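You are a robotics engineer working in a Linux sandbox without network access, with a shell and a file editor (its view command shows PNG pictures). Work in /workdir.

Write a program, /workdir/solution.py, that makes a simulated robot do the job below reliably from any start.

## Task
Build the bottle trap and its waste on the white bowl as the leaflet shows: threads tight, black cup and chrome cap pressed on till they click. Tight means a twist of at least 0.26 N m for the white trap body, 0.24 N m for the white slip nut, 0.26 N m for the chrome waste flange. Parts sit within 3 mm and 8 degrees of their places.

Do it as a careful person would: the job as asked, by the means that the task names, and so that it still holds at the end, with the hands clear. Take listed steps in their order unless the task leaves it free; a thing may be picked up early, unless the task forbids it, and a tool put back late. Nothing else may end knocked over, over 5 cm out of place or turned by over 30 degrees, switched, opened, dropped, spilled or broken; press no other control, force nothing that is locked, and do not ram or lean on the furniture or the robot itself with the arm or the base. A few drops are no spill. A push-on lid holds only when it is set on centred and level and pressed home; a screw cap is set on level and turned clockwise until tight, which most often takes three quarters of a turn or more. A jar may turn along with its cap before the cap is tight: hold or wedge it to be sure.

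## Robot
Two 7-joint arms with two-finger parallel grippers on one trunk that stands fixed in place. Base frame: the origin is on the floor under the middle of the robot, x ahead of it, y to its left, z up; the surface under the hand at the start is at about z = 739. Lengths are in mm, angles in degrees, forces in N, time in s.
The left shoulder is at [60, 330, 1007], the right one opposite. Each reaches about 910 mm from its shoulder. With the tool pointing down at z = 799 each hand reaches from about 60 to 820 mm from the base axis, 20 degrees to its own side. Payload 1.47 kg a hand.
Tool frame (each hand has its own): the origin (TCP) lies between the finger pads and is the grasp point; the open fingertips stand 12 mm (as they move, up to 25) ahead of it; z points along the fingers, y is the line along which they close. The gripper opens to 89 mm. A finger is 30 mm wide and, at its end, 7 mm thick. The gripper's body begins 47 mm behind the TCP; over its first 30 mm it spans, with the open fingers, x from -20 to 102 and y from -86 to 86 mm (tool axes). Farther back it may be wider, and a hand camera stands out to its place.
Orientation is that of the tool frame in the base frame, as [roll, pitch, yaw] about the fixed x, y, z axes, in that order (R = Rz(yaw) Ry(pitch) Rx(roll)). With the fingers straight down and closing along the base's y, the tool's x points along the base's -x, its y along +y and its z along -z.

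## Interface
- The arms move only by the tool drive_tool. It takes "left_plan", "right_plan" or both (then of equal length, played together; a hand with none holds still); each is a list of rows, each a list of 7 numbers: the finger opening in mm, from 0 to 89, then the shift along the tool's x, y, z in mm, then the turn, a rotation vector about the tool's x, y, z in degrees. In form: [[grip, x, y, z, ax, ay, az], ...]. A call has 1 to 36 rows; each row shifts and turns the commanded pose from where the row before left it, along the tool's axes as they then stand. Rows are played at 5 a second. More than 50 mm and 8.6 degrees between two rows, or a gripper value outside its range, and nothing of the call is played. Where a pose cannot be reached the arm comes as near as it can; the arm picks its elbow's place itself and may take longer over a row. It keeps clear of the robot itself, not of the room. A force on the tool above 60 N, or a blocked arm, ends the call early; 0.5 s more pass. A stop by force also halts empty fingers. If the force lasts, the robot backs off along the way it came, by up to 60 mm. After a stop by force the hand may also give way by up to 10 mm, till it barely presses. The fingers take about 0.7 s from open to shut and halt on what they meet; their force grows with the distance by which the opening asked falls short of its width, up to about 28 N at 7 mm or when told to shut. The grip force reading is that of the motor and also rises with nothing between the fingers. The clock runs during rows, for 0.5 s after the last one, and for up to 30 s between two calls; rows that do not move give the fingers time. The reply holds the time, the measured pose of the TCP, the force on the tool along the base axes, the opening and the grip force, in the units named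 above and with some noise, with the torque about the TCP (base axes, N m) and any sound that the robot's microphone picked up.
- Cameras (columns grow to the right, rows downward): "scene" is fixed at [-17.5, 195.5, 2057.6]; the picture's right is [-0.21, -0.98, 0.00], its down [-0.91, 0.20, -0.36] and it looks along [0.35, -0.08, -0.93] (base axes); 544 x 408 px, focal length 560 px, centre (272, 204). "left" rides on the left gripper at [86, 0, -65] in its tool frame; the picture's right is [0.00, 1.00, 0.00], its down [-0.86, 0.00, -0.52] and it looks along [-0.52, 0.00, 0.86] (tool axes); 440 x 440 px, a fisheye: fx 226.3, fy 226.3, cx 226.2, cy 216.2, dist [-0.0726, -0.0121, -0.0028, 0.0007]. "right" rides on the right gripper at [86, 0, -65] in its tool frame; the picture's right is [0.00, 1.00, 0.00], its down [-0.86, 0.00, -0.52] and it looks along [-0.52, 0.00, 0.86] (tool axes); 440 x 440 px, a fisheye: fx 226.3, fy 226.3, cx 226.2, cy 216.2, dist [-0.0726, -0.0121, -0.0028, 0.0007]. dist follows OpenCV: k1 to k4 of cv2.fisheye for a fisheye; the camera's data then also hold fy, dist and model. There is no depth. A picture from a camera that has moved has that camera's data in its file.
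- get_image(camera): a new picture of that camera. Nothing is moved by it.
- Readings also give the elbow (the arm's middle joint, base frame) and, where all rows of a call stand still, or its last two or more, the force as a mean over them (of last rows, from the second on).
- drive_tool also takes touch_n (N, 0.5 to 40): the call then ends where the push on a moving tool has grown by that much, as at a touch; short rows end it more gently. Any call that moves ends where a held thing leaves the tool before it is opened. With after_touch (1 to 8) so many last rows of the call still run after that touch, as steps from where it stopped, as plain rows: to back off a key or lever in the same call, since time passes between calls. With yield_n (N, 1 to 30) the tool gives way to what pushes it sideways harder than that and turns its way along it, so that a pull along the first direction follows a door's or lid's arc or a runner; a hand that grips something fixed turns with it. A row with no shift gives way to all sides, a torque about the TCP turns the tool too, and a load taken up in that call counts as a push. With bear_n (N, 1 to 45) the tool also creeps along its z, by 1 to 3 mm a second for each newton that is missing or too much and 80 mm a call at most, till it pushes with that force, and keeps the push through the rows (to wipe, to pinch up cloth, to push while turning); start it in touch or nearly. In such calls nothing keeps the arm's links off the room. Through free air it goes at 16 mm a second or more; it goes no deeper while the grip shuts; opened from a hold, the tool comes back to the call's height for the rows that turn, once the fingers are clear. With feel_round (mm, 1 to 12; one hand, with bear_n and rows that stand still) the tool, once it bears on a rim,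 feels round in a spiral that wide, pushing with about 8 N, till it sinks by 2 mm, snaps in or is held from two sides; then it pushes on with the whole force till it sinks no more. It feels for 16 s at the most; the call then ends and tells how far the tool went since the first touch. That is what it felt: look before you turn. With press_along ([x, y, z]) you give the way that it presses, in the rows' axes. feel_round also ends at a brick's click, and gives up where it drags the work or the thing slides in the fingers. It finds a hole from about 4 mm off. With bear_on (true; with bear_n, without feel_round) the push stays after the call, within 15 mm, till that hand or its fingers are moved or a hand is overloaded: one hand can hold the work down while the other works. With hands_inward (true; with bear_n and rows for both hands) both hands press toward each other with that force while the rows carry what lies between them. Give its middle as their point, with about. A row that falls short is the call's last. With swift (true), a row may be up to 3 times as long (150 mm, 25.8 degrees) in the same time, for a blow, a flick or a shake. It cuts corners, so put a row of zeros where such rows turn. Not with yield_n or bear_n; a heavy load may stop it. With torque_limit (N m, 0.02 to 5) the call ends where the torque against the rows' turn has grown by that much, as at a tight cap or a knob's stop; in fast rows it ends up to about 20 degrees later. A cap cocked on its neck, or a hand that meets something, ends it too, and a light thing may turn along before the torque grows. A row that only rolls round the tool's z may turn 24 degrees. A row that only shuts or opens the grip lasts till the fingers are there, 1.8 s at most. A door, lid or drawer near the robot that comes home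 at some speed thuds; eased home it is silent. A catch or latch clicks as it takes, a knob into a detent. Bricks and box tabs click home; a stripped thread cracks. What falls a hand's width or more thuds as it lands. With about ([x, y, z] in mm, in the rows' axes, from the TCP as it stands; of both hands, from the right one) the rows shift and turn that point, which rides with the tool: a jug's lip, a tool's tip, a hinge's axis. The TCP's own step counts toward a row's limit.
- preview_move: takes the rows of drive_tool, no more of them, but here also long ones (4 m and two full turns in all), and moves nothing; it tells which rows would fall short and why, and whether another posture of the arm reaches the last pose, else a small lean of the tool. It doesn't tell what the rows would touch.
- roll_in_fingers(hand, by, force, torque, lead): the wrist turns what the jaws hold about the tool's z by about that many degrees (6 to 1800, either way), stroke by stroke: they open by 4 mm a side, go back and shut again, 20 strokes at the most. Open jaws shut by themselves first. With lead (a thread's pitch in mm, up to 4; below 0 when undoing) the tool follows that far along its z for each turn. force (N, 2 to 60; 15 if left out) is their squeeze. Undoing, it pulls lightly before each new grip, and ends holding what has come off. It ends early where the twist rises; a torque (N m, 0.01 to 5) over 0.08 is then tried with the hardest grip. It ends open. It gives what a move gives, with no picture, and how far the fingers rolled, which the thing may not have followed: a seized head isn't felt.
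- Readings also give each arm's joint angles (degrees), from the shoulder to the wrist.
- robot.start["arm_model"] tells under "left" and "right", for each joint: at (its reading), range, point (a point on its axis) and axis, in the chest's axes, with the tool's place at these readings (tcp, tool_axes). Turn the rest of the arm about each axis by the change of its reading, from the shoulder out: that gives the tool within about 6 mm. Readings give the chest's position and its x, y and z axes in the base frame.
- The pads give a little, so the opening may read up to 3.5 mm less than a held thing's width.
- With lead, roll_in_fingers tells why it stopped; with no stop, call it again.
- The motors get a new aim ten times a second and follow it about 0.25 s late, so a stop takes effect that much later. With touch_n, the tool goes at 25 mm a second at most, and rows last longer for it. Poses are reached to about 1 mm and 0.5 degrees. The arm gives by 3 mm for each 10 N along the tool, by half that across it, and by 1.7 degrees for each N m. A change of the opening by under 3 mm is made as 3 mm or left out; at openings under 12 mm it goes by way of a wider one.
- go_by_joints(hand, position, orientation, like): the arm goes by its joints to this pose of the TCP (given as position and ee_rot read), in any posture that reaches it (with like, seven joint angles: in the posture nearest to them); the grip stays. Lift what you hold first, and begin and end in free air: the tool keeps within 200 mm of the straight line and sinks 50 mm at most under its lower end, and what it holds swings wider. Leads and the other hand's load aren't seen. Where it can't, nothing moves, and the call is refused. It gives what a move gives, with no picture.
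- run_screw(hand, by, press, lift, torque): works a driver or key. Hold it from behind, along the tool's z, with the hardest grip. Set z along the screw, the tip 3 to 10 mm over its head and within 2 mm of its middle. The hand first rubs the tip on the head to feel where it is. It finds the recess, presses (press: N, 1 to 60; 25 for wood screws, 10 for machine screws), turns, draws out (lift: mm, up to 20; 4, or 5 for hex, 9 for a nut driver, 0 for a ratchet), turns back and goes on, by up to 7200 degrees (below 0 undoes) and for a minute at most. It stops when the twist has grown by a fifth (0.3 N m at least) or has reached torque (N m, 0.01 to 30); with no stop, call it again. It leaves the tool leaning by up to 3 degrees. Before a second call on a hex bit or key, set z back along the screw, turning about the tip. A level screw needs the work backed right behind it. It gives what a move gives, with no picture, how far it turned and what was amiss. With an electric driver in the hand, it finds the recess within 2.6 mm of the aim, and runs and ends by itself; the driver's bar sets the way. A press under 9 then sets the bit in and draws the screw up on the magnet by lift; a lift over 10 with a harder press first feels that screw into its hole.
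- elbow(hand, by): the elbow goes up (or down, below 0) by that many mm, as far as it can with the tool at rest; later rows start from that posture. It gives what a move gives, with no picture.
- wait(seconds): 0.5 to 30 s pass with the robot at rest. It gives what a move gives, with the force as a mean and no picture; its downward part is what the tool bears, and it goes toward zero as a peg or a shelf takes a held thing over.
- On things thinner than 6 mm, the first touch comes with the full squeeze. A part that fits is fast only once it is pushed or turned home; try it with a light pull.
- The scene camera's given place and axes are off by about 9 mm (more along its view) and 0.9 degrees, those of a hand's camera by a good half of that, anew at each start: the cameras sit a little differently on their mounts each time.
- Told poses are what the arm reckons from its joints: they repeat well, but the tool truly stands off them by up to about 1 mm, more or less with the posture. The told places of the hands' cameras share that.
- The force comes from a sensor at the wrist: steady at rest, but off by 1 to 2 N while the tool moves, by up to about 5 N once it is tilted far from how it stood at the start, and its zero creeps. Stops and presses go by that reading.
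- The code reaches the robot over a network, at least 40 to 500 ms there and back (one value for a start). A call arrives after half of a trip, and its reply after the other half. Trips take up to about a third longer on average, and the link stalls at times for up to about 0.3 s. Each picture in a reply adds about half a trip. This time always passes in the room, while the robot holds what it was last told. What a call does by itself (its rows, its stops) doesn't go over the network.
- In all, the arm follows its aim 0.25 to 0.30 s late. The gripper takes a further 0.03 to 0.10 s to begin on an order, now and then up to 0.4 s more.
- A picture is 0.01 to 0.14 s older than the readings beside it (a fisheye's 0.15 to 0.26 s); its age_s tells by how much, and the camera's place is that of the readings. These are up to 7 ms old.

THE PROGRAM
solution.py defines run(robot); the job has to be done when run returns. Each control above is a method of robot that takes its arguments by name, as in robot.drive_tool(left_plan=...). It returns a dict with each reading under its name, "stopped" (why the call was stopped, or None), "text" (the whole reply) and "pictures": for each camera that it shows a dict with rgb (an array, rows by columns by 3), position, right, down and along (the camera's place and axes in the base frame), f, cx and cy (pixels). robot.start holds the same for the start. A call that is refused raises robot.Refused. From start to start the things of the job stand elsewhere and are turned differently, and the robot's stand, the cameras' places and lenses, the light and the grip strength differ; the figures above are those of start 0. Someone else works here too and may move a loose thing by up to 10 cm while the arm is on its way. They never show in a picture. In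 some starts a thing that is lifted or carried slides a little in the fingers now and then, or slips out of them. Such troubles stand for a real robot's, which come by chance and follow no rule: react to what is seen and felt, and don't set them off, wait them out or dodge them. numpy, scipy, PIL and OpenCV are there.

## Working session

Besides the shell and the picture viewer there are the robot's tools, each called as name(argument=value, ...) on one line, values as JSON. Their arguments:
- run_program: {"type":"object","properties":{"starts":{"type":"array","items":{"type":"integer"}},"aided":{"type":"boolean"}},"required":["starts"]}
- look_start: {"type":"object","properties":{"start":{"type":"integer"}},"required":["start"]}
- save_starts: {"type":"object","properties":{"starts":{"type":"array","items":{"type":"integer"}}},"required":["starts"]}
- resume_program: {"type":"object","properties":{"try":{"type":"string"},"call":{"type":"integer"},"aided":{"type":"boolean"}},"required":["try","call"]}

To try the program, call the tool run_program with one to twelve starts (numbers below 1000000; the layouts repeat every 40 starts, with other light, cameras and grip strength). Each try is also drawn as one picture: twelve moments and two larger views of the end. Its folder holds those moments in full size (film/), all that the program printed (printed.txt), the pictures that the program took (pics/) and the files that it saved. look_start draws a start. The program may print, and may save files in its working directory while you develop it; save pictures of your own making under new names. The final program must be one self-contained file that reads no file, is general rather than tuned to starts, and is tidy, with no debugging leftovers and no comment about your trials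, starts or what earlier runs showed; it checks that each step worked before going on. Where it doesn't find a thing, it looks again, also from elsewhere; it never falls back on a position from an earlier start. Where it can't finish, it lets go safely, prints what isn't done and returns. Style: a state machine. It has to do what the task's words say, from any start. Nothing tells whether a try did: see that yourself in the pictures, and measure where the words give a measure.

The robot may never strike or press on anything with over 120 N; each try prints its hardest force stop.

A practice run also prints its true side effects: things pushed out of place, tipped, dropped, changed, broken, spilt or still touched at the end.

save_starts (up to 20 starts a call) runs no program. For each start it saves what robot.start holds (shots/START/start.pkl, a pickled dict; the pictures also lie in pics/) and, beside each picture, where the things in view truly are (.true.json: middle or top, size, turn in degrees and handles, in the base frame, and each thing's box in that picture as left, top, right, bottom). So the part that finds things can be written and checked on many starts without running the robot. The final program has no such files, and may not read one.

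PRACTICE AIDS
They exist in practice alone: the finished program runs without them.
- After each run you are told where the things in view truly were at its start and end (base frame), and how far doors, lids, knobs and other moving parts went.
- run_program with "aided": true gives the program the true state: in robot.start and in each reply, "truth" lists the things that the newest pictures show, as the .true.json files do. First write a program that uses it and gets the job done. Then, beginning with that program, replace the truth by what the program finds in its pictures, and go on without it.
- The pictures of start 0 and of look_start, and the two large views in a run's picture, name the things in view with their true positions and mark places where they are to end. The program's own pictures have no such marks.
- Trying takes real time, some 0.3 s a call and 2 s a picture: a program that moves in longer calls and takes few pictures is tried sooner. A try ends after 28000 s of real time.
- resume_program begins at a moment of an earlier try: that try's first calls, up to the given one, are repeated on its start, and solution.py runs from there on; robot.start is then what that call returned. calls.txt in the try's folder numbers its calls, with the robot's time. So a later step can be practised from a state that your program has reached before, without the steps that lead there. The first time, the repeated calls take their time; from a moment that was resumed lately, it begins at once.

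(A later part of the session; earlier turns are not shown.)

```bash
cd /workdir && ls -la . src dev runs | head -120 && wc -l src/*.py
```

```text
.:
total 80
drwxr-xr-x  9 agent agent  4096 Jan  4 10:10 .
drwxr-xr-x 22 root  root   4096 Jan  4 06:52 ..
drwxr-xr-x  2 agent agent  4096 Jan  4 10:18 dev
drwxr-xr-x  3 agent agent  4096 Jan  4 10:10 old
drwxr-xr-x  2 agent agent  4096 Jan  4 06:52 pics
drwxr-xr-x 53 agent agent  4096 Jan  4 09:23 runs
drwxr-xr-x 42 agent agent  4096 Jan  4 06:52 shots
-rw-r--r--  1 agent agent 42395 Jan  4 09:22 solution.py
drwxr-xr-x  2 agent agent  4096 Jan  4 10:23 src
drwxr-xr-x  3 agent agent  4096 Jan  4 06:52 start0

dev:
total 6200
drwxr-xr-x 2 agent agent    4096 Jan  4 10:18 .
drwxr-xr-x 9 agent agent    4096 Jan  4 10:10 ..
-rw-r--r-- 1 agent agent    1259 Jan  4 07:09 cam.py
-rw-r--r-- 1 agent agent     552 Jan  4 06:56 e1.py
-rw-r--r-- 1 agent agent    1864 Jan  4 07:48 e10.py
-rw-r--r-- 1 agent agent    1812 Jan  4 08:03 e11.py
-rw-r--r-- 1 agent agent    2175 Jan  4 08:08 e12.py
-rw-r--r-- 1 agent agent    1677 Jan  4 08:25 e13.py
-rw-r--r-- 1 agent agent    6486 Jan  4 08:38 e14.py
-rw-r--r-- 1 agent agent    6732 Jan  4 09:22 e15.py
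-rw-r--r-- 1 agent agent    1354 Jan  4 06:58 e2.py
-rw-r--r-- 1 agent agent    1950 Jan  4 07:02 e3.py
-rw-r--r-- 1 agent agent    1931 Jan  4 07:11 e4.py
-rw-r--r-- 1 agent agent    1734 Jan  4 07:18 e5.py
-rw-r--r-- 1 agent agent    1130 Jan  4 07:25 e6.py
-rw-r--r-- 1 agent agent    1683 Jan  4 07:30 e7.py
-rw-r--r-- 1 agent agent     605 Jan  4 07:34 e8.py
-rw-r--r-- 1 agent agent    1946 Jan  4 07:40 e9.py
-rw-r--r-- 1 agent agent  868608 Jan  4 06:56 leaf0.png
-rw-r--r-- 1 agent agent     312 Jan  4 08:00 lg.sh
-rw-r--r-- 1 agent agent     311 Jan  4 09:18 lg2.sh
-rw-r--r-- 1 agent agent    1172 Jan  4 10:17 lib.py
-rw-r--r-- 1 agent agent    2352 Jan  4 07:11 lib0.py
-rw-r--r-- 1 agent agent 2797025 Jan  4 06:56 m0.png
-rw-r--r-- 1 agent agent      91 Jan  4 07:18 mk.sh
-rw-r--r-- 1 agent agent     754 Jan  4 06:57 mont.py
-rw-r--r-- 1 agent agent    1128 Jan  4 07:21 s_body0.pkl
-rw-r--r-- 1 agent agent    1173 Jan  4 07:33 s_body1.pkl
-rw-r--r-- 1 agent agent    1173 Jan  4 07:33 s_body2.pkl
-rw-r--r-- 1 agent agent    1128 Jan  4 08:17 s_body_124.pkl
-rw-r--r-- 1 agent agent    1128 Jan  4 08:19 s_body_164.pkl
-rw-r--r-- 1 agent agent    1128 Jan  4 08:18 s_body_44.pkl
-rw-r--r-- 1 agent agent    1128 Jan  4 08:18 s_body_84.pkl
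-rw-r--r-- 1 agent agent     964 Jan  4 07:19 s_cal.pkl
-rw-r--r-- 1 agent agent    1556 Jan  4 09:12 s_catcher_164.pkl
-rw-r--r-- 1 agent agent    1556 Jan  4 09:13 s_catcher_204.pkl
-rw-r--r-- 1 agent agent    1556 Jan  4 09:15 s_catcher_244.pkl
-rw-r--r-- 1 agent agent    1532 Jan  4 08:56 s_cup_164.pkl
-rw-r--r-- 1 agent agent    1532 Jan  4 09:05 s_cup_204.pkl
-rw-r--r-- 1 agent agent    1532 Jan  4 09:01 s_cup_244.pkl
-rw-r--r-- 1 agent agent    1342 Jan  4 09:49 s_flange0_164.pkl
-rw-r--r-- 1 agent agent    1342 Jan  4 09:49 s_flange0_244.pkl
-rw-r--r-- 1 agent agent    1342 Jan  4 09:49 s_flange0_284.pkl
-rw-r--r-- 1 agent agent    1342 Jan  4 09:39 s_flange0_44.pkl
-rw-r--r-- 1 agent agent    1539 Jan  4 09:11 s_flange_164.pkl
-rw-r--r-- 1 agent agent    1539 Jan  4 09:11 s_flange_204.pkl
-rw-r--r-- 1 agent agent    1539 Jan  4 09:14 s_flange_244.pkl
-rw-r--r-- 1 agent agent    1532 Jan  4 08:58 s_gasket_164.pkl
-rw-r--r-- 1 agent agent    1532 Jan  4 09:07 s_gasket_204.pkl
-rw-r--r-- 1 agent agent    1532 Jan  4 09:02 s_gasket_244.pkl
-rw-r--r-- 1 agent agent    1515 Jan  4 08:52 s_nut0_164.pkl
-rw-r--r-- 1 agent agent    1515 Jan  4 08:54 s_nut0_204.pkl
-rw-r--r-- 1 agent agent    1515 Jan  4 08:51 s_nut0_244.pkl
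-rw-r--r-- 1 agent agent    1515 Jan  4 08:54 s_nut_164.pkl
-rw-r--r-- 1 agent agent    1515 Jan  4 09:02 s_nut_204.pkl
-rw-r--r-- 1 agent agent    1515 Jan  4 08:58 s_nut_244.pkl
-rw-r--r-- 1 agent agent    1508 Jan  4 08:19 s_pipe_124.pkl
-rw-r--r-- 1 agent agent    1508 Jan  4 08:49 s_pipe_164.pkl
-rw-r--r-- 1 agent agent    1508 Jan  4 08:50 s_pipe_204.pkl
-rw-r--r-- 1 agent agent    1508 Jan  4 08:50 s_pipe_244.pkl
-rw-r--r-- 1 agent agent    1508 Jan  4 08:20 s_pipe_44.pkl
-rw-r--r-- 1 agent agent    1508 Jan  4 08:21 s_pipe_84.pkl
-rw-r--r-- 1 agent agent    1166 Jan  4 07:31 s_seal.pkl
-rw-r--r-- 1 agent agent    1508 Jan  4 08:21 s_washer_124.pkl
-rw-r--r-- 1 agent agent    1508 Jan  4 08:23 s_washer_164.pkl
-rw-r--r-- 1 agent agent    1508 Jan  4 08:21 s_washer_44.pkl
-rw-r--r-- 1 agent agent    1508 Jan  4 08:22 s_washer_84.pkl
-rw-r--r-- 1 agent agent    2352 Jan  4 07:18 shapes0.py
-rw-r--r-- 1 agent agent    1107 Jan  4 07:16 t1.py
-rw-r--r-- 1 agent agent    4354 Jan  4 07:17 t2.py
-rw-r--r-- 1 agent agent    1291 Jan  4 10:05 t3.py
-rw-r--r-- 1 agent agent    2010 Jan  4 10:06 t4.py
-rw-r--r-- 1 agent agent    1818 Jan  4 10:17 t5.py
-rw-r--r-- 1 agent agent    1863 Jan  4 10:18 t6.py
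-rw-r--r-- 1 agent agent     275 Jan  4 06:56 truth.py
-rw-r--r-- 1 agent agent 1637078 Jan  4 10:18 v.png
-rw-r--r-- 1 agent agent  712752 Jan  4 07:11 v2.png
-rw-r--r-- 1 agent agent   10961 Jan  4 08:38 x0.py

runs:
total 212
drwxr-xr-x 53 agent agent 4096 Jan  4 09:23 .
drwxr-xr-x  9 agent agent 4096 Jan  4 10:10 ..
drwxr-xr-x  3 agent agent 4096 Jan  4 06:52 002_start1
drwxr-xr-x  4 agent agent 4096 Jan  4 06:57 004_start0
drwxr-xr-x  4 agent agent 4096 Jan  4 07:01 005_start0
drwxr-xr-x  4 agent agent 4096 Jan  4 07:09 006_start5
drwxr-xr-x  4 agent agent 4096 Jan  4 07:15 007_start2
drwxr-xr-x  4 agent agent 4096 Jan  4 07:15 007_start4
drwxr-xr-x  4 agent agent 4096 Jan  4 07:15 007_start8
drwxr-xr-x  4 agent agent 4096 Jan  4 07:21 008_start4
drwxr-xr-x  4 agent agent 4096 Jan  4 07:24 009_start4
drwxr-xr-x  4 agent agent 4096 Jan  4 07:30 010_start4
drwxr-xr-x  4 agent agent 4096 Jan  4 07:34 011_start4
drwxr-xr-x  4 agent agent 4096 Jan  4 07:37 012_start4
drwxr-xr-x  4 agent agent 4096 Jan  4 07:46 013_start124
drwxr-xr-x  4 agent agent 4096 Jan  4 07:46 013_start164
drwxr-xr-x  4 agent agent 4096 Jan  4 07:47 013_start44
drwxr-xr-x  4 agent agent 4096 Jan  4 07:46 013_start84
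drwxr-xr-x  4 agent agent 4096 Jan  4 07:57 014_start124
drwxr-xr-x  4 agent agent 4096 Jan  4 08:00 014_start164
drwxr-xr-x  4 agent agent 4096 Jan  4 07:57 014_start44
drwxr-xr-x  4 agent agent 4096 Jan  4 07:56 014_start84
drwxr-xr-x  4 agent agent 4096 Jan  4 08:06 015_start124
drwxr-xr-x  4 agent agent 4096 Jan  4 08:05 015_start164
  124 src/a_geom.py
   76 src/b_cam.py
   99 src/c_shape.py
  107 src/d_fit.py
  126 src/e_kit.py
  222 src/e_search.py
  210 src/f_arm.py
  257 src/g_plan.py
  113 src/h_wrench.py
  393 src/i_build.py
 1727 total
```

```bash
cd /workdir && cat src/a_geom.py src/b_cam.py src/c_shape.py
```

```text
"""Builds the bottle trap on its bowl, part by part, in the leaflet's order.

The parts are known by their shapes. The hand cameras are calibrated on the
bowl, and find each part by fitting its outline: on the table, in the fingers
and on the stack. Lengths are in mm, angles in degrees, poses 4 x 4 matrices.
"""
import itertools
from dataclasses import dataclass
from enum import Enum, auto

import cv2
import numpy as np
from scipy.optimize import linear_sum_assignment
from scipy.spatial import cKDTree
from scipy.spatial.transform import Rotation

# ---------------------------------------------------------------- geometry

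X, Y, Z = np.eye(3)
DOWN = np.diag([-1.0, 1.0, -1.0])
HANDS = ("left", "right")
CAMERA = np.array([86.0, 0.0, -65.0])


def first(items):
    return items[0]


def norm(v):
    return np.linalg.norm(v, axis=-1)


def unit(v):
    v = np.asarray(v, float)
    return v / (norm(v)[..., None] + 1e-12)


def turn(vector):
    """Rotation matrix of a rotation vector."""
    return cv2.Rodrigues(np.radians(np.asarray(vector, float)))[0]


def turn_vector(matrix):
    return Rotation.from_matrix(matrix[:3, :3]).as_rotvec(degrees=True)


def swing(a, b):
    """The smallest rotation that takes direction a to direction b."""
    axis = np.cross(a, b)
    if norm(axis) < 1e-9:
        axis = np.cross(a, X if abs(a[0]) < 0.9 else Y)
    return turn(unit(axis) * angle_between(a, b))


def angle_between(a, b):
    return np.degrees(np.arccos(np.clip(unit(a) @ unit(b), -1, 1)))


def heading(v):
    return np.degrees(np.arctan2(v[1], v[0]))


def wrap(angle):
    return (angle + 180) % 360 - 180


def pose(position=(0, 0, 0), rotation=np.eye(3)):
    result = np.eye(4)
    result[:3, :3], result[:3, 3] = rotation, position
    return result


def inverse(p):
    return pose(-p[:3, 3] @ p[:3, :3], p[:3, :3].T)


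def apply(p, points):
    return np.asarray(points, float) @ p[:3, :3].T + p[:3, 3]


def shifted(p, shift):
    return pose(p[:3, 3] + shift, p[:3, :3])


def turned(p, rotation, about):
    """Pose p after a rotation about a point, both in p's parent frame."""
    return pose(about - rotation @ about, rotation) @ p


def tilt_of(p):
    return angle_between(p[:3, 2], Z)


def upright(p):
    """The rotation of a pose, with its tilt taken out."""
    return swing(p[:3, 2], Z) @ p[:3, :3]


def between(a, b, share):
    rotation = a[:3, :3] @ turn(share * turn_vector(inverse(a) @ b))
    return pose(a[:3, 3] + share * (b[:3, 3] - a[:3, 3]), rotation)


def apart(a, b):
    """Distance and angle from one pose to another."""
    return norm(a[:3, 3] - b[:3, 3]), norm(turn_vector(inverse(a) @ b))


def fingertip(gap):
    """How far the fingertips stand ahead of the TCP at an opening."""
    return -30.3 + np.sqrt(55.0 ** 2 - (gap / 2 - 9.4) ** 2)


def hand_boxes(gap):
    """The hand as boxes, each two corners in the tool's frame; the last two are its body and camera."""
    half, tip = gap / 2, fingertip(gap)
    finger = np.array([[[-15, half, tip - 40], [15, half + 7, tip]],
                       [[-10, half, tip - 45], [10, half + 16, tip - 8]],
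                       [[-19, half + 2, tip - 66], [19, half + 27, tip - 38]],
                       [[-14, 30, -77], [14, max(half + 42, 64), tip - 52]]])
    body = [[[-38, -55, -170], [38, 55, -47]], [[38, -30, -170], [105, 30, -47]]]
    return np.concatenate([finger, np.sort(finger * [1, -1, 1], axis=1), body])


# ----------------------------------------------------------------- cameras

class Calibration:
    """How an arm and its camera differ from what the robot tells of them."""

    def __init__(self):
        self.mount, self.offset, self.white = np.eye(4), np.zeros(3), None


class View:
    """A picture of a hand's fisheye camera, with the pose and the opening of that hand."""

    def __init__(self, picture, told_tool, gap, calibration):
        self.rgb = np.asarray(picture["rgb"], np.float32)
        axes = np.column_stack([picture[k] for k in ("right", "down", "along")])
        self.told = pose(picture["position"], Rotation.from_matrix(axes).as_matrix())
        self.told_tool, self.calibration = told_tool, calibration
        self.fingers = hand_boxes(gap)[:-2] + [[-2, -1, -1], [2, 1, 1]]
        self.centre = np.array([picture["cx"], picture["cy"]])
        self.angles = np.linspace(0, 1.3, 600)
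        self.radii = picture["f"] * self.angles * np.polyval([*picture["dist"][::-1], 1], self.angles ** 2)

    @property
    def camera(self):
        return shifted(self.told, self.calibration.offset) @ self.calibration.mount

    @property
    def eye(self):
        return self.camera[:3, 3]

    def pixels(self, local):
        """Pixels of points that are given in the camera's frame."""
        off_axis = np.hypot(local[..., 0], local[..., 1]) + 1e-9
        radius = np.interp(np.arctan2(off_axis, local[..., 2]), self.angles, self.radii)
        return self.centre + local[..., :2] * (radius / off_axis)[..., None]

    def project(self, points):
        return self.pixels(apply(inverse(self.camera), points))

    def rays(self, pixels):
        angles = np.interp(norm(pixels - self.centre), self.radii, self.angles)[:, None]
        return np.hstack([unit(pixels - self.centre) * np.sin(angles), np.cos(angles)]) @ self.camera[:3, :3].T

    def sample(self, pixels, image=None, interpolation=cv2.INTER_LINEAR):
        """Colours at an array of pixels with one or two leading axes."""
        image = self.rgb if image is None else image
        grid = pixels.astype(np.float32).reshape(-1, pixels.shape[-2], 2)
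        values = cv2.remap(image, grid, None, interpolation, borderMode=cv2.BORDER_REPLICATE)
        return values.reshape(pixels.shape[:-1] + image.shape[2:])

    def tints(self, points):
        """Redness, blueness and brightness at some points, as logarithms against white."""
        colours = np.log(self.sample(self.project(points)) / self.calibration.white + 0.12)
        red, green, blue = np.moveaxis(colours, -1, 0)
        return np.stack([red - green, blue - green, colours.max(axis=-1)], axis=-1)

    def sees(self, points):
        """Which points are in the picture and not behind the camera's own hand."""
        pixels = self.project(points)
        seen = (norm(pixels - self.centre) < 206) & (pixels[..., 1] < 362)
        to_tool = inverse(shifted(self.told_tool, self.calibration.offset))
        eye = apply(to_tool, self.eye)
        rays = apply(to_tool, points[seen]) - eye + 1e-9
        free = np.ones(len(rays), bool)
        for box in self.fingers:
            reach = (box - eye)[:, None] / rays
            enter, leave = reach.min(axis=0).max(axis=1), reach.max(axis=0).min(axis=1)
            free &= (enter > leave) | (enter > 1) | (leave < 0)
        seen[seen] = free
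        return seen


def nearest(views, point, count):
    return sorted(views, key=lambda view: norm(view.eye - point))[:count]


# ------------------------------------------------------------------ shapes

class Lathe:
    """A solid of revolution; its section is a ring of (radius, height) corners."""

    CELL, PAD = 0.25, 4.0

    def __init__(self, section, frame=np.eye(4)):
        self.section, self.frame = np.array(section, float), frame
        self.low = self.section[:, 1].min() - self.PAD
        cells = (self.section - [0, self.low]) / self.CELL
        self.grid = np.zeros((cells.max(axis=0)[::-1] + self.PAD / self.CELL).astype(int), np.uint8)
        cv2.fillPoly(self.grid, [np.round(cells).astype(np.int32)], 1)

    def contains(self, points):
        local = apply(inverse(self.frame), points)
        column = (np.hypot(local[..., 0], local[..., 1]) / self.CELL + 0.5).astype(int)
        row = ((local[..., 2] - self.low) / self.CELL + 0.5).astype(int)
        rows, columns = self.grid.shape
        return self.grid[np.clip(row, 0, rows - 1), np.minimum(column, columns - 1)] > 0

    def contours(self, eye, spacing):
        """Points, tangents and outward normals of its rims, and of its flanks from an eye."""
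        eye = apply(inverse(self.frame), eye)
        steps = np.roll(self.section, -1, axis=0) - self.section
        normals = unit(steps[:, ::-1] * [1, -1])
        found = []
        for corner, step, normal, before in zip(self.section, steps, normals, np.roll(normals, 1, axis=0)):
            if corner[0] > 1:
                angles = np.linspace(0, 2 * np.pi, int(2 * np.pi * corner[0] / spacing) + 2)[:-1]
                radial = np.column_stack([np.cos(angles), np.sin(angles), 0 * angles])
                mean = unit(normal + before)
                found.append((radial * corner[0] + Z * corner[1], np.cross(Z, radial),
                              radial * mean[0] + Z * mean[1], np.full(len(angles), normal @ before < 0.6)))
            cosine = (normal @ corner - normal[1] * eye[2]) / (normal[0] * np.hypot(*eye[:2]) + 1e-9)
            count = int(norm(step) / spacing + 0.3)
            if abs(cosine) < 1 and count and corner[0] + step[0] / 2 > 1:
                line = corner + step * (np.arange(count)[:, None] + 0.5) / count
                for side in (1, -1):
                    radial = turn(Z * (heading(eye) + side * np.degrees(np.arccos(cosine)))) @ X
                    plane = np.array([radial, Z])
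                    found.append((line @ plane, np.tile(unit(step) @ plane, (count, 1)),
                                  np.tile(normal @ plane, (count, 1)), np.ones(count, bool)))
        points, tangents, outward, sharp = (np.concatenate(column) for column in zip(*found))
        rotation = self.frame[:3, :3].T
        return apply(self.frame, points), tangents @ rotation, outward @ rotation, sharp


class Shape:
    """A rigid thing made of solids of revolution."""

    def __init__(self, *lathes):
        self.lathes = lathes
        self.skin = np.concatenate([self._skin(lathe) for lathe in lathes])
        self.radius, self.height = lathes[0].section.max(axis=0)
        self.middle = Z * self.height / 2
        self.extent = norm(self.skin - self.middle).max()

    @staticmethod
    def _skin(lathe, spacing=6):
        points = []
        for a, b in zip(lathe.section, np.roll(lathe.section, -1, axis=0)):
            for radius, height in np.linspace(a, b, int(norm(b - a) / spacing) + 2)[:-1]:
                angles = np.linspace(0, 2 * np.pi, int(2 * np.pi * radius / spacing) + 2)[:-1]
                points += [(radius * np.cos(t), radius * np.sin(t), height) for t in angles]
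        return apply(lathe.frame, points)

    def contains(self, points):
        return np.any([lathe.contains(points) for lathe in self.lathes], axis=0)

    def blocks(self, points, directions, nearest=0.8):
        """Which rays run into the shape."""
        steps = np.arange(nearest, 2 * self.extent, 1.5)[:, None]
        return self.contains(points[:, None] + steps * directions[:, None]).any(axis=1)

    def edges(self, eye, spacing):
        """What an eye sees of it: edge points, the way across each, and if it is on the outline."""
        columns = zip(*(lathe.contours(eye, spacing) for lathe in self.lathes))
        points, tangents, outward, sharp = (np.concatenate(column) for column in columns)
        sight = unit(eye - points)
        seen = ~self.blocks(points + 0.45 * outward, sight, 0)
        points, tangents, outward, sharp, sight = (a[seen] for a in (points, tangents, outward, sharp, sight))
        across = unit(np.cross(tangents, sight))
        across *= np.where(np.sum(across * outward, axis=1) < 0, -1, 1)[:, None]
        outline = ~self.blocks(points + 0.45 * across, -sight, -3)
        crowded = self.blocks(points + 1.5 * across, sight) & outline
        keep = (outline | sharp) & ~crowded
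        return points[keep], across[keep], outline[keep]

    def face(self, eye):
        """Some points of its skin that an eye sees."""
        points = self.skin[::len(self.skin) // 150 + 1]
        return points[~self.blocks(points, unit(eye - points), 1.5)]

    def resting(self, attitude):
        """Its pose in an attitude, with its middle over the origin and its lowest point level with that."""
        return pose(-attitude @ self.middle * [1, 1, 0] - Z * (self.skin @ attitude[2]).min(), attitude)
```

```bash
cd /workdir && cat src/d_fit.py src/e_kit.py
```

```text
# --------------------------------------------------------- fitting outlines

class EdgeMatch:
    """The edges of one shape in one view, with the picture's steps across each."""

    STEP = 0.5

    def __init__(self, view, shape, in_camera, reach, hiders=(), spacing=2.0):
        self.view = view
        world = view.camera @ in_camera
        eye = inverse(in_camera)[:3, 3]
        spacing *= max(1, norm(eye - shape.middle) / 200)
        points, across, outline = shape.edges(eye, spacing)
        seen = view.sees(apply(world, points)) & view.sees(apply(world, points + 1.2 * across))
        for other, where in hiders:
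            there = apply(inverse(where) @ world, points)
            sight = unit(apply(inverse(where), view.camera[:3, 3]) - there)
            start = np.sum((other.middle - there) * sight, axis=1) - other.extent
            nearest = there + sight * (start + other.extent)[:, None]
            near = seen & (norm(nearest - other.middle) < other.extent) & (start > -2 * other.extent)
            entry = there + sight * np.maximum(start, 0)[:, None]
            seen[near] = ~other.blocks(entry[near], sight[near])
        self.points, self.outline = points[seen], outline[seen]
        self.count = len(self.points)
        if not self.count:
            return
        self.pixels = view.pixels(apply(in_camera, self.points))
        along = np.cross(across[seen], unit(eye - self.points))
        tangent = unit(view.pixels(apply(in_camera, self.points + 0.1 * along)) - self.pixels)
        self.normals = tangent[:, ::-1] * [1, -1]
        self.offsets = np.arange(-reach, reach + self.STEP / 2, self.STEP)
        spots = np.arange(-reach - 2, reach + 2 + self.STEP / 2, self.STEP)
        line = self.pixels[:, None] + spots[:, None] * self.normals[:, None]
        colours = sum(view.sample(line + slide * tangent[:, None], interpolation=cv2.INTER_CUBIC)
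                      for slide in (-1, 0, 1)) / 3
        slope = norm(colours[:, 2:] - colours[:, :-2])
        level = np.sqrt(norm(colours[:, 4:-4]) / 200 + 0.1)
        before, here, after = slope[:, 2:-4], slope[:, 3:-3], slope[:, 4:-2]
        peak = (here >= before) & (here > after)
        self.places = self.offsets + peak * self.STEP * (after - before) / (4 * here - 2 * (before + after) + 1e-6)
        strength = np.maximum(here / level - 2.5, 0) * peak
        self.strength = strength / (strength + 20)

    def moved(self, in_camera):
        """How far each point has moved across its edge in the picture."""
        return np.sum((self.view.pixels(apply(in_camera, self.points)) - self.pixels) * self.normals, axis=1)

    def pull(self, in_camera, blur):
        """For each point, the way to the likeliest step near it, and a weight."""
        way = self.places - self.moved(in_camera)[:, None]
        likelihood = self.strength ** 2 * np.exp(-0.5 * (way / blur) ** 2)
        total = likelihood.sum(axis=1) + 1e-9
        weight = total / (total + 0.08) * np.where(self.outline, 1, 0.4)
        return (likelihood * way).sum(axis=1) / total, weight

    def support(self, in_camera):
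        """For each point, how clearly the picture has an edge right there."""
        way = self.places - self.moved(in_camera)[:, None]
        return (np.minimum(3 * self.strength, 1) * np.exp(-0.5 * way ** 2)).max(axis=1)


def fit_edges(pairs, layout, spread, reach, hiders=(), spacing=2.0):
    """Finds the unknowns for which shapes best cover the edges in their views.

    pairs holds (view, shape); layout(x) gives each shape's pose in its camera.
    The unknowns x are expected within spread of zero, the edges within reach
    pixels. Returns x and the share of the edges that the pictures bear out.
    """
    spread = np.maximum(spread, 1e-3)
    x = np.zeros(len(spread))
    blurs = [max(reach / 2, 1.0)]
    while blurs[-1] > 1:
        blurs.append(max(blurs[-1] / 2, 1.0))
    for blur in blurs + [0.7]:
        matches = [EdgeMatch(view, shape, where, round(2 * blur + 1.5), hiders, spacing)
                   for (view, shape), where in zip(pairs, layout(x))]
        if sum(match.count for match in matches) < 12:
            return x, 0.0

        def each(method, values, *more):
            return [method(match, where, *more) for match, where in zip(matches, layout(values)) if match.count]

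        slopes = np.column_stack([np.concatenate(each(EdgeMatch.moved, x + 0.02 * step)) / 0.02
                                  for step in np.eye(len(x))])
        prior = (max(blur, 3) / spread) ** 2
        for _ in range(5):
            way, weight = (np.concatenate(column) for column in zip(*each(EdgeMatch.pull, x, blur)))
            weighted = slopes.T * weight
            x = x + np.linalg.solve(weighted @ slopes + np.diag(prior), weighted @ way - prior * x)
    support = np.concatenate(each(EdgeMatch.support, x))
    weight = np.concatenate([np.where(match.outline, 1, 0.4) for match in matches if match.count])
    return x, float(support @ weight / weight.sum())


def fit_pose(shape, views, guess, spread, reach, hiders=(), axes=np.eye(3), spacing=2.0):
    """Refines a shape's pose; spread is the doubt along and about the given axes."""
    middle = apply(guess, shape.middle)
    to_cameras = [inverse(view.camera) for view in views]

    def placed(x):
        return shifted(turned(guess, turn(axes @ x[3:]), middle), axes @ x[:3])

    x, score = fit_edges([(view, shape) for view in views], lambda x: to_cameras @ placed(x),
                         spread, reach, hiders, spacing)
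    return placed(x), score


# ----------------------------------------------------------------- the kit

@dataclass(frozen=True)
class Hold:
    """A way to have the fingers on a part, in that part's frame."""
    height: float        # up to which the fingers reach along its axis
    width: float         # the opening at which they are on it
    clear: float         # the opening with which they come and go
    grip: float = 0.0    # the opening that is asked for to hold it
    depth: float = 7.0   # how far behind their ends its axis crosses them; None: at their foremost corner
    leans: tuple = (0, 10, 20, -10, 30, -20, 45, -45, 60, -60)

    def tool(self, azimuth, lean):
        """The tool's pose; a positive lean lifts the camera."""
        rotation = turn(Z * azimuth) @ DOWN @ turn(Y * lean)
        tip = fingertip(self.width)
        corner = rotation @ [-12 * np.sign(lean * (90 - abs(lean))), 0, tip - 3]
        on_axis = corner if self.depth is None else rotation[:, 2] * (tip - self.depth)
        return pose([*-on_axis[:2], self.height - corner[2] + 3 * np.sign(90 - abs(lean))], rotation)


@dataclass(eq=False)
class Part:
    """A part of the kit. Its frame is at its foot, with z up as it is built in."""
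    name: str
    shape: Shape
    tint: tuple             # see View.tints
    tilts: tuple            # at which it can lie about, the most usual first
    holds: tuple = ()       # to carry it
    entry: float = 0.0      # heights above the board: where it meets the stack,
    rest: float = 0.0       # where it comes to rest by itself,
    home: float = 0.0       # and where it belongs
    press: Hold = None      # to press it home,
    forces: tuple = ()      # with these forces in turn
    clicks: bool = False
    twist: Hold = None      # to screw it home,
    torque: float = 0.0     # to this torque at least
    pose: np.ndarray = None  # where it is, if that is known
    turned: float = 0.0     # how far it has been screwed on

    @property
    def middle(self):
        return apply(self.pose, self.shape.middle)

    @property
    def skin(self):
        return apply(self.pose, self.shape.skin)


def lathed(*section):
    return Shape(Lathe(section))


def from_inside(height, grip, lean):
    """A soft ring is carried on spread fingers, upright or on their corners."""
    return Hold(height, grip, 0, grip, None, (lean,))


def from_above(height, gap):
    return Hold(height, gap, gap, gap, None, (0, 5, 10, 15, 20, 25))


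def from_below(height, width):
    """For a part that stands on its head."""
    return Hold(height, width, width + 16, leans=(135, -135, 120, -120))


BOARD_THICKNESS = 9.0
TALLEST = 99.0
THREAD_TURN = 1120.0
HOLDER = lathed((27.5, 0), (35, 0), (35, 10), (27.5, 10))
OUTLET = Lathe([(0, 22), (16.3, 22), (16.3, 45), (17.6, 45), (17.6, 57.3), (14.4, 57.3), (14, 27), (0, 27)],
               pose(Z * 38, turn(Y * 90)))
BODY_BARREL = Hold(18, 52.8, 66)
OUTLET_HOLD = Hold(32.7, 34.4, 56, leans=(40, 45, 30, 20))
CUP_HOLD = Hold(4, 47.6, 70, depth=10, leans=(-78,))


def make_kit():
    """The parts, in the leaflet's order."""
    return [
        Part("white trap bowl", lathed((0, 0), (27.2, 0), (27.1, 43), (25.8, 56), (24.3, 56), (24.1, 3), (0, 3)),
             (0, 0.03, -0.3), (0,), press=from_above(56, 38)),
        Part("green bowl seal", lathed((21.1, 0), (22.7, 0), (23.7, 6.7), (25.9, 6.9), (26, 9), (21.2, 9)),
             (-0.75, -0.35, -0.9), (0, 17), (from_inside(2, 19, 0), from_inside(2.5, 31, 45)),
             56, 54.3, 50, from_above(9, 39), (20, 35, 50)),
        Part("white trap body",
             Shape(Lathe([(27.6, 0), (29.3, 0), (29.6, 15.3), (26.4, 19), (26, 58.6), (20.9, 64.7), (20.7, 84),
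                          (17.2, 84), (16.5, 14), (26.3, 14)]), OUTLET),
             (0, 0, 0.1), (95, -95, 108, -108, 120, -120, 0), (Hold(66, 41.5, 62, depth=10),),
             59, 52, 44.3, twist=Hold(65, 41.5, 54, leans=(0, 10, 20)), torque=0.26),
        Part("grey inlet pipe",
             lathed((14, 0), (16.1, 0), (16, 82.3), (16.3, 82.3), (16.3, 90.3), (16, 90.3), (16, 95), (13.7, 95)),
             (0, 0.05, -0.5), (0, 90, 180), (Hold(75, 31.8, 48, depth=10), from_below(20, 31.8)),
             128.3, 124.5, 98, from_above(95, 16), (20, 30, 40, 50, 58)),
        Part("blue cone washer", lathed((16.7, 0), (19.4, 0), (20.8, 3), (20.9, 9), (16.1, 9)),
             (-0.6, 0.5, -0.7), (0, 20), (from_inside(2, 20, 45),),
             193.3, 191.5, 125.3, from_above(9, 36), (12, 25)),
        Part("white slip nut",
             lathed((22.4, 0), (24.6, 0), (24.8, 18.3), (23.6, 20), (16.6, 20), (17.1, 16.7), (21.7, 16.7)),
             (0, 0.03, 0.1), (0, 17, 90, 180), (Hold(7, 49.5, 64), from_below(15, 49.5)),
             193.3, 126, 118.3, twist=Hold(8, 49.5, 62, leans=(0, 10, 20)), torque=0.24),
        Part("black waste cup",
             lathed((17.2, 0), (19.5, 0), (19.7, 12), (23.9, 18.5), (24.2, 41.3), (26, 41.5), (25.9, 46), (21.4, 46),
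                    (20.5, 18), (17, 15)),
             (0, 0.05, -1.9), (0, 80, 180), (Hold(32, 51.2, 66, depth=10), from_below(37, 47.6)),
             193.3, 176.4, 174.8, from_above(46, 39), (20, 35, 50, 58), clicks=True),
        Part("yellow basin gasket", lathed((26.5, 0), (28.9, 0), (28.9, 11), (20.9, 11), (20.7, 4.5), (26.5, 4.5)),
             (0.2, -1.25, 0), (0, 17), (from_inside(3.3, 19, 0), from_inside(3.8, 30.5, 45)),
             220.8, 218, 216.5, from_above(11, 42), (20, 35)),
        Part("chrome waste flange",
             lathed((14, 0), (18.8, 0), (19.5, 24.5), (28.5, 24.5), (28.9, 31), (19.8, 32), (17.7, 28.7),
                    (17.3, 3.7), (13.5, 3.5)),
             (0, 0.05, -0.6), (0, 20, 68, 180), (Hold(23, 57.6, 72), from_below(18, 38)),
             227.9, 208, 202.3, twist=Hold(27, 57.6, 70, leans=(0, 5, 10, 15, 20)), torque=0.26),
        Part("teal hair catcher",
             lathed((0, 0), (16.6, 0), (16.8, 20), (14.4, 20), (14.8, 3), (4, 3), (3.8, 44), (0, 44)),
             (-1.1, 0.15, -0.9), (0, 20, 90, 118), (Hold(31, 8, 26),),
             234, 205.5, 205.5, from_above(44, 0), (8,)),
        Part("chrome waste cap",
             lathed((4.5, 0), (8.3, 0), (8.3, 11.5), (25.3, 11.8), (25.8, 15.3), (15, 18), (0, 19), (0, 10), (4.5, 10)),
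             (0, 0.05, -0.3), (0, 35, 65, 180), (Hold(7, 51.9, 66), from_below(10, 16.6)),
             249.5, 241.3, 239.8, from_above(19, 0), (20, 35, 50, 58), clicks=True),
    ]
```

```bash
cd /workdir && cat src/e_search.py
```

```text
# ---------------------------------------------------------- finding things

SURE = 0.35


class EdgeMap:
    """Where views from above agree on an edge, layer by layer; its direction is kept as a doubled angle."""

    CELL = np.array([2.0, 2.0, 3.0])
    MARGIN, SIZE, FOCAL = 32, 440, 180.0

    def __init__(self, views, low, high):
        self.corner = np.array(low, float)
        first = self.corner - self.MARGIN * self.CELL * [1, 1, 0]
        columns, rows, layers = (np.subtract(high, low) / self.CELL).astype(int) + np.array([2, 2, 0]) * self.MARGIN + 1
        sums = np.zeros((layers, rows, columns, 3), np.float32)
        for view in views:
            edges, way = self._straight_down(view), first - view.eye
            for layer in range(layers):
                scale = self.FOCAL / max(-way[2] - layer * self.CELL[2], 1)
                matrix = np.column_stack([np.diag(scale * self.CELL[:2]), scale * way[:2] + (self.SIZE - 1) / 2])
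                sums[layer] += cv2.warpAffine(edges, matrix, (columns, rows), flags=cv2.WARP_INVERSE_MAP | cv2.INTER_LINEAR)
        self.edges = np.moveaxis(sums[..., :2] / (sums[..., 2:] + 0.03), -1, 1).copy()

    def _straight_down(self, view):
        """A view's weighted edges and the weights, as a camera that looks straight down would have them."""
        slopes = (np.arange(self.SIZE) - (self.SIZE - 1) / 2) / self.FOCAL
        rays = np.dstack([*np.meshgrid(slopes, slopes), -np.ones((self.SIZE, self.SIZE))])
        points = view.eye + 200 * rays
        image = np.sqrt(view.sample(view.project(points)) / view.calibration.white + 0.02)
        slope = cv2.Sobel(image, -1, 1, 0) + 1j * cv2.Sobel(image, -1, 0, 1)
        doubled = np.sum(slope ** 2, axis=2)
        doubled /= np.abs(doubled) + 0.25
        seen = cv2.resize(view.sees(points[2::4, 2::4]).astype(float), None, fx=4, fy=4) > 0.99
        weight = seen / norm(rays) ** 6
        layers = np.dstack([doubled.real * weight, doubled.imag * weight, weight])
        return cv2.GaussianBlur(layers.astype(np.float32), None, 0.7)

    def match(self, points, across):
        """For each cell, how well an outline whose points are given from there fits."""
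        layers, _, rows, columns = self.edges.shape
        total = np.zeros((rows - 2 * self.MARGIN, columns - 2 * self.MARGIN), np.float32)
        cells = np.round((points - Z * self.corner[2]) / self.CELL).astype(int) + [self.MARGIN, self.MARGIN, 0]
        cells = np.clip(cells, 0, [2 * self.MARGIN, 2 * self.MARGIN, layers - 1])
        for (column, row, layer), (x, y, _) in zip(cells, across):
            window = self.edges[layer, :, row:row + total.shape[0], column:column + total.shape[1]]
            total += cv2.addWeighted(window[0], x * x - y * y, window[1], 2 * x * y, 0)
        return total / len(points)

    def candidates(self, shape, tilt, floors, count=8):
        """The best fitting poses of a shape that lies at some tilt on one of some floors."""
        is_round = len(shape.lathes) == 1
        attitude = turn(Y * (0 if is_round or tilt % 180 == 0 else 10)) @ turn(X * tilt)
        points, across, _ = shape.edges(shape.middle + 400 * attitude[2], 5.0)
        points, across = (column[::len(points) // 70 + 1] for column in (points, across))
        resting = shape.resting(attitude)
        yaws = (0,) if is_round and tilt % 180 == 0 else range(0, 360, 45 if is_round and tilt < 40 else 15)
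        poses = [pose(Z * floor, turn(Z * yaw)) @ resting for yaw in yaws for floor in floors]
        scores = np.array([self.match(apply(where, points), across @ where[:3, :3].T) for where in poses])
        best = scores.max(axis=0)
        peaks = np.argwhere(best >= cv2.dilate(best, np.ones((21, 21))))
        peaks = sorted(peaks, key=lambda peak: -best[tuple(peak)])[:count]
        return [(best[row, column], shifted(poses[scores[:, row, column].argmax()],
                                            (self.corner + self.CELL * [column, row, 0]) * [1, 1, 0]))
                for row, column in peaks]


def seen_points(shape, where, view):
    points = apply(where, shape.face(apply(inverse(where), view.eye)))
    return points[view.sees(points)]


def likeness(part, where, views):
    """How well the colours at a pose are those of a part, from 0 to 1."""
    tints = [view.tints(points) for view in views if len(points := seen_points(part.shape, where, view))]
    if not tints:
        return 0.0
    off = np.median(np.concatenate(tints), axis=0) - part.tint
    return 1 / (1 + (norm(off[:2]) / (0.28 + 0.35 * norm(np.array(part.tint[:2])))) ** 4 + (off[2] / 1.0) ** 4)


def rated_fit(part, views, guess, spread, reach=5, **options):
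    """How sure it is that a part lies near a guess, and its pose there."""
    where, score = fit_pose(part.shape, views, guess, spread, reach, **options)
    return score * likeness(part, where, views), where


def refine(part, views, guess, level):
    """Like rated_fit, for a loose part: it lies flat on the board or the table unless the views say otherwise."""
    views = nearest(views, guess[:3, 3], 4)
    score, where = rated_fit(part, views, guess, (4, 4, 4, 10, 10, 10), spacing=3.0)
    if tilt_of(where) < 25:
        foot = apply(where, part.shape.middle) - part.shape.middle
        foot[2] = min((level, level - BOARD_THICKNESS), key=lambda floor: abs(floor - foot[2]))
        flat_score, flat = rated_fit(part, views, pose(foot, upright(where)), (2, 2, 0, 0, 0, 5), 3, spacing=3.0)
        if flat_score > 0.9 * score:
            return max(score, flat_score), flat
    return score, where


def sightings(part, edge_map, views, level, taken):
    """Where a part may lie: pairs of how sure that is and the pose."""
    for tilt in part.tilts:
        guesses = [(score * likeness(part, where, nearest(views, where[:3, 3], 2)), where)
                   for score, where in edge_map.candidates(part.shape, tilt, (level, level - BOARD_THICKNESS))
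                   if site_of(part, where, taken) is None]
        for _, guess in sorted(guesses, key=first, reverse=True)[:3 if tilt == part.tilts[0] else 2]:
            score, where = refine(part, views, guess, level)
            yield score * (1.0 if abs(tilt_of(where) - part.tilts[0]) < 30 else 0.9), where


def site_of(part, where, sites):
    """The number of the site at which a part's middle lies, or None."""
    middle = apply(where, part.shape.middle)
    return next((number for number, site in enumerate(sites) if norm((middle - site)[:2]) < 33), None)


def find_parts(parts, views, centre, reach, taken):
    """Poses of the parts that are seen round a point at the board's level, off the sites that are taken."""
    edge_map = EdgeMap(views, centre - [*reach, BOARD_THICKNESS], centre + [*reach, TALLEST])
    options = [(score, row, where) for row, part in enumerate(parts)
               for score, where in sightings(part, edge_map, views, centre[2], taken) if score > SURE]
    sites, poses = list(taken), {}
    scores = np.zeros((len(parts), len(taken) + len(options)))
    for score, row, where in sorted(options, key=first, reverse=True):
        if site_of(parts[row], where, sites) is None:
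            sites.append(apply(where, parts[row].shape.middle))
        cell = row, site_of(parts[row], where, sites)
        if cell[1] >= len(taken) and cell not in poses:
            scores[cell], poses[cell] = score ** 2, where
    return {parts[cell[0]]: poses[cell] for cell in zip(*linear_sum_assignment(scores, True)) if cell in poses}


def find_bowl(bowl, views, centre, reach):
    """Where the bowl's foot seems to be in some views whose camera is not calibrated yet, or None."""
    edge_map = EdgeMap(views, centre - [*reach, 27], centre + [*reach, 84])
    guesses = edge_map.candidates(bowl.shape, 0, centre[2] + np.arange(-27, 28, 3))
    score, where = max((rated_fit(bowl, views, guess, (6, 6, 9, 0, 0, 0), hiders=[(HOLDER, guess)])
                        for _, guess in guesses), key=first)
    return where[:3, 3] if score > SURE else None


def guess_mount(views, feet):
    """Shifts a camera on its mount so that the places where it sees the bowl agree; returns that place."""
    rows = np.vstack([np.hstack([np.eye(3), -view.told[:3, :3]]) for view in views] + [0.2 * np.eye(6)[3:]])
    x = np.linalg.lstsq(rows, np.concatenate([*feet, np.zeros(3)]), rcond=None)[0]
    views[0].calibration.mount = pose(x[3:])
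    return x[:3]


def fit_mount(bowl, views, foot, height_doubt):
    """Calibrates a camera on the bowl; returns how sure that is, and the bowl's foot."""
    calibration = views[0].calibration

    def layout(x):
        return [inverse(view.camera @ pose(x[:3], turn(x[3:6]))) @ pose(foot + x[6:]) for view in views]

    x, score = fit_edges([(view, bowl.shape) for view in views], layout, [9, 9, 9, 1, 1, 1, 9, 9, height_doubt],
                         7, [(HOLDER, pose(foot))])
    calibration.mount = calibration.mount @ pose(x[:3], turn(x[3:6]))
    colours = np.concatenate([view.sample(view.project(points)) for view in views
                              if len(points := seen_points(bowl.shape, pose(foot + x[6:]), view))])
    calibration.white = np.percentile(colours, 75, axis=0)
    return score, foot + x[6:]


def find_board(views, base):
    """The frame and the half size of the dark, bluish board that the bowl stands on."""
    cell = 2.0
    lengthwise, crosswise = np.arange(-440, 441, cell), np.arange(-250, 251, cell)
    points = apply(pose(base, turn(-Z * 90)), np.dstack(np.meshgrid(lengthwise, crosswise, 0)))
    shades = [np.where(view.sees(points), view.tints(points) @ [-1, 1, -0.5], np.nan) for view in views]
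    shade = np.ma.median(np.ma.masked_invalid(shades), axis=0).filled(0)

    def sides(yaw):
        matrix = cv2.getRotationMatrix2D((len(lengthwise) // 2, len(crosswise) // 2), yaw, 1)
        image = cv2.warpAffine(shade, matrix, shade.shape[::-1], borderMode=cv2.BORDER_REPLICATE)
        rises = (np.diff(image[np.abs(crosswise + 40) < 130], axis=1).clip(-0.3, 0.3).mean(axis=0),
                 np.diff(image[:, np.abs(lengthwise) < 290], axis=0).clip(-0.3, 0.3).mean(axis=1))
        sharpness, limits = 0, []
        for rise, places in zip(rises, (lengthwise, crosswise)):
            for sense in (-1, 1):
                fall = -sense * rise * (sense * places[1:] > 60)
                sharpness += fall.max()
                limits.append(places[fall.argmax()] + cell / 2)
        return sharpness, yaw, np.reshape(limits, (2, 2))

    _, yaw, limits = max((sides(yaw) for yaw in np.arange(-25, 25, 0.25)), key=first)
    return pose(base, turn(Z * (yaw - 90))) @ pose([*limits.mean(axis=1), 0]), np.diff(limits)[:, 0] / 2


def find_leaflet(views, board, half_size):
    """Points of the leaflet that leans behind the board: the plane in which the views agree on its print."""
    width, length, slope = 420, 328, 54
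    inks = [cv2.GaussianBlur(cv2.morphologyEx(np.log(view.rgb.mean(axis=2) + 30), cv2.MORPH_BLACKHAT,
                                              np.ones((7, 7))), None, 0.8).clip(0, 0.3) for view in views]
    marks = [np.argwhere((ink > 0.12) & (ink >= cv2.dilate(ink, np.ones((2, 2)))))[:, ::-1] for ink in inks]
    rays = [view.rays(pixels) for view, pixels in zip(views, marks)]
    rays = [ray[view.sees(view.eye + 400 * ray) & (ray @ board[:3, 1] > 0)] for view, ray in zip(views, rays)]

    def agreement(yaw, distance):
        sheet = board @ pose([0, distance, -BOARD_THICKNESS], turn(Z * yaw) @ turn(X * slope))
        places, weights = [], []
        for view, ray in zip(views, rays):
            eye, ray = apply(inverse(sheet), view.eye), ray @ sheet[:3, :3]
            local = eye - ray * (eye[2] / np.minimum(ray[:, 2:], -1e-3))
            local = np.vstack([local[(np.abs(local[:, 0]) < width) & (np.abs(local[:, 1] - 170) < 150)], Y * length])
            places.append(local[:, 0])
            weights.append(np.median([other.sample(other.project(apply(sheet, local)), ink)
                                      for other, ink in zip(views, inks) if other is not view], axis=0))
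        printed = np.concatenate(places)[np.concatenate(weights) > 0.12]
        return len(printed), printed, sheet

    count, printed, sheet = max((agreement(yaw, half_size[1] + gap) for yaw in np.arange(-24, 25, 1.5)
                                 for gap in range(-10, 160, 4)), key=first)
    middles = np.arange(-200, 201, 5)
    covered = np.array([np.sum(np.abs(printed - middle) < width / 2) for middle in middles])
    possible = middles[covered >= 0.98 * covered.max()]
    grid = np.mgrid[possible[0] - width / 2:possible[-1] + width / 2 + 12:12, 0:length + 12:12, 0:1]
    return apply(sheet, grid.reshape(3, -1).T)
```

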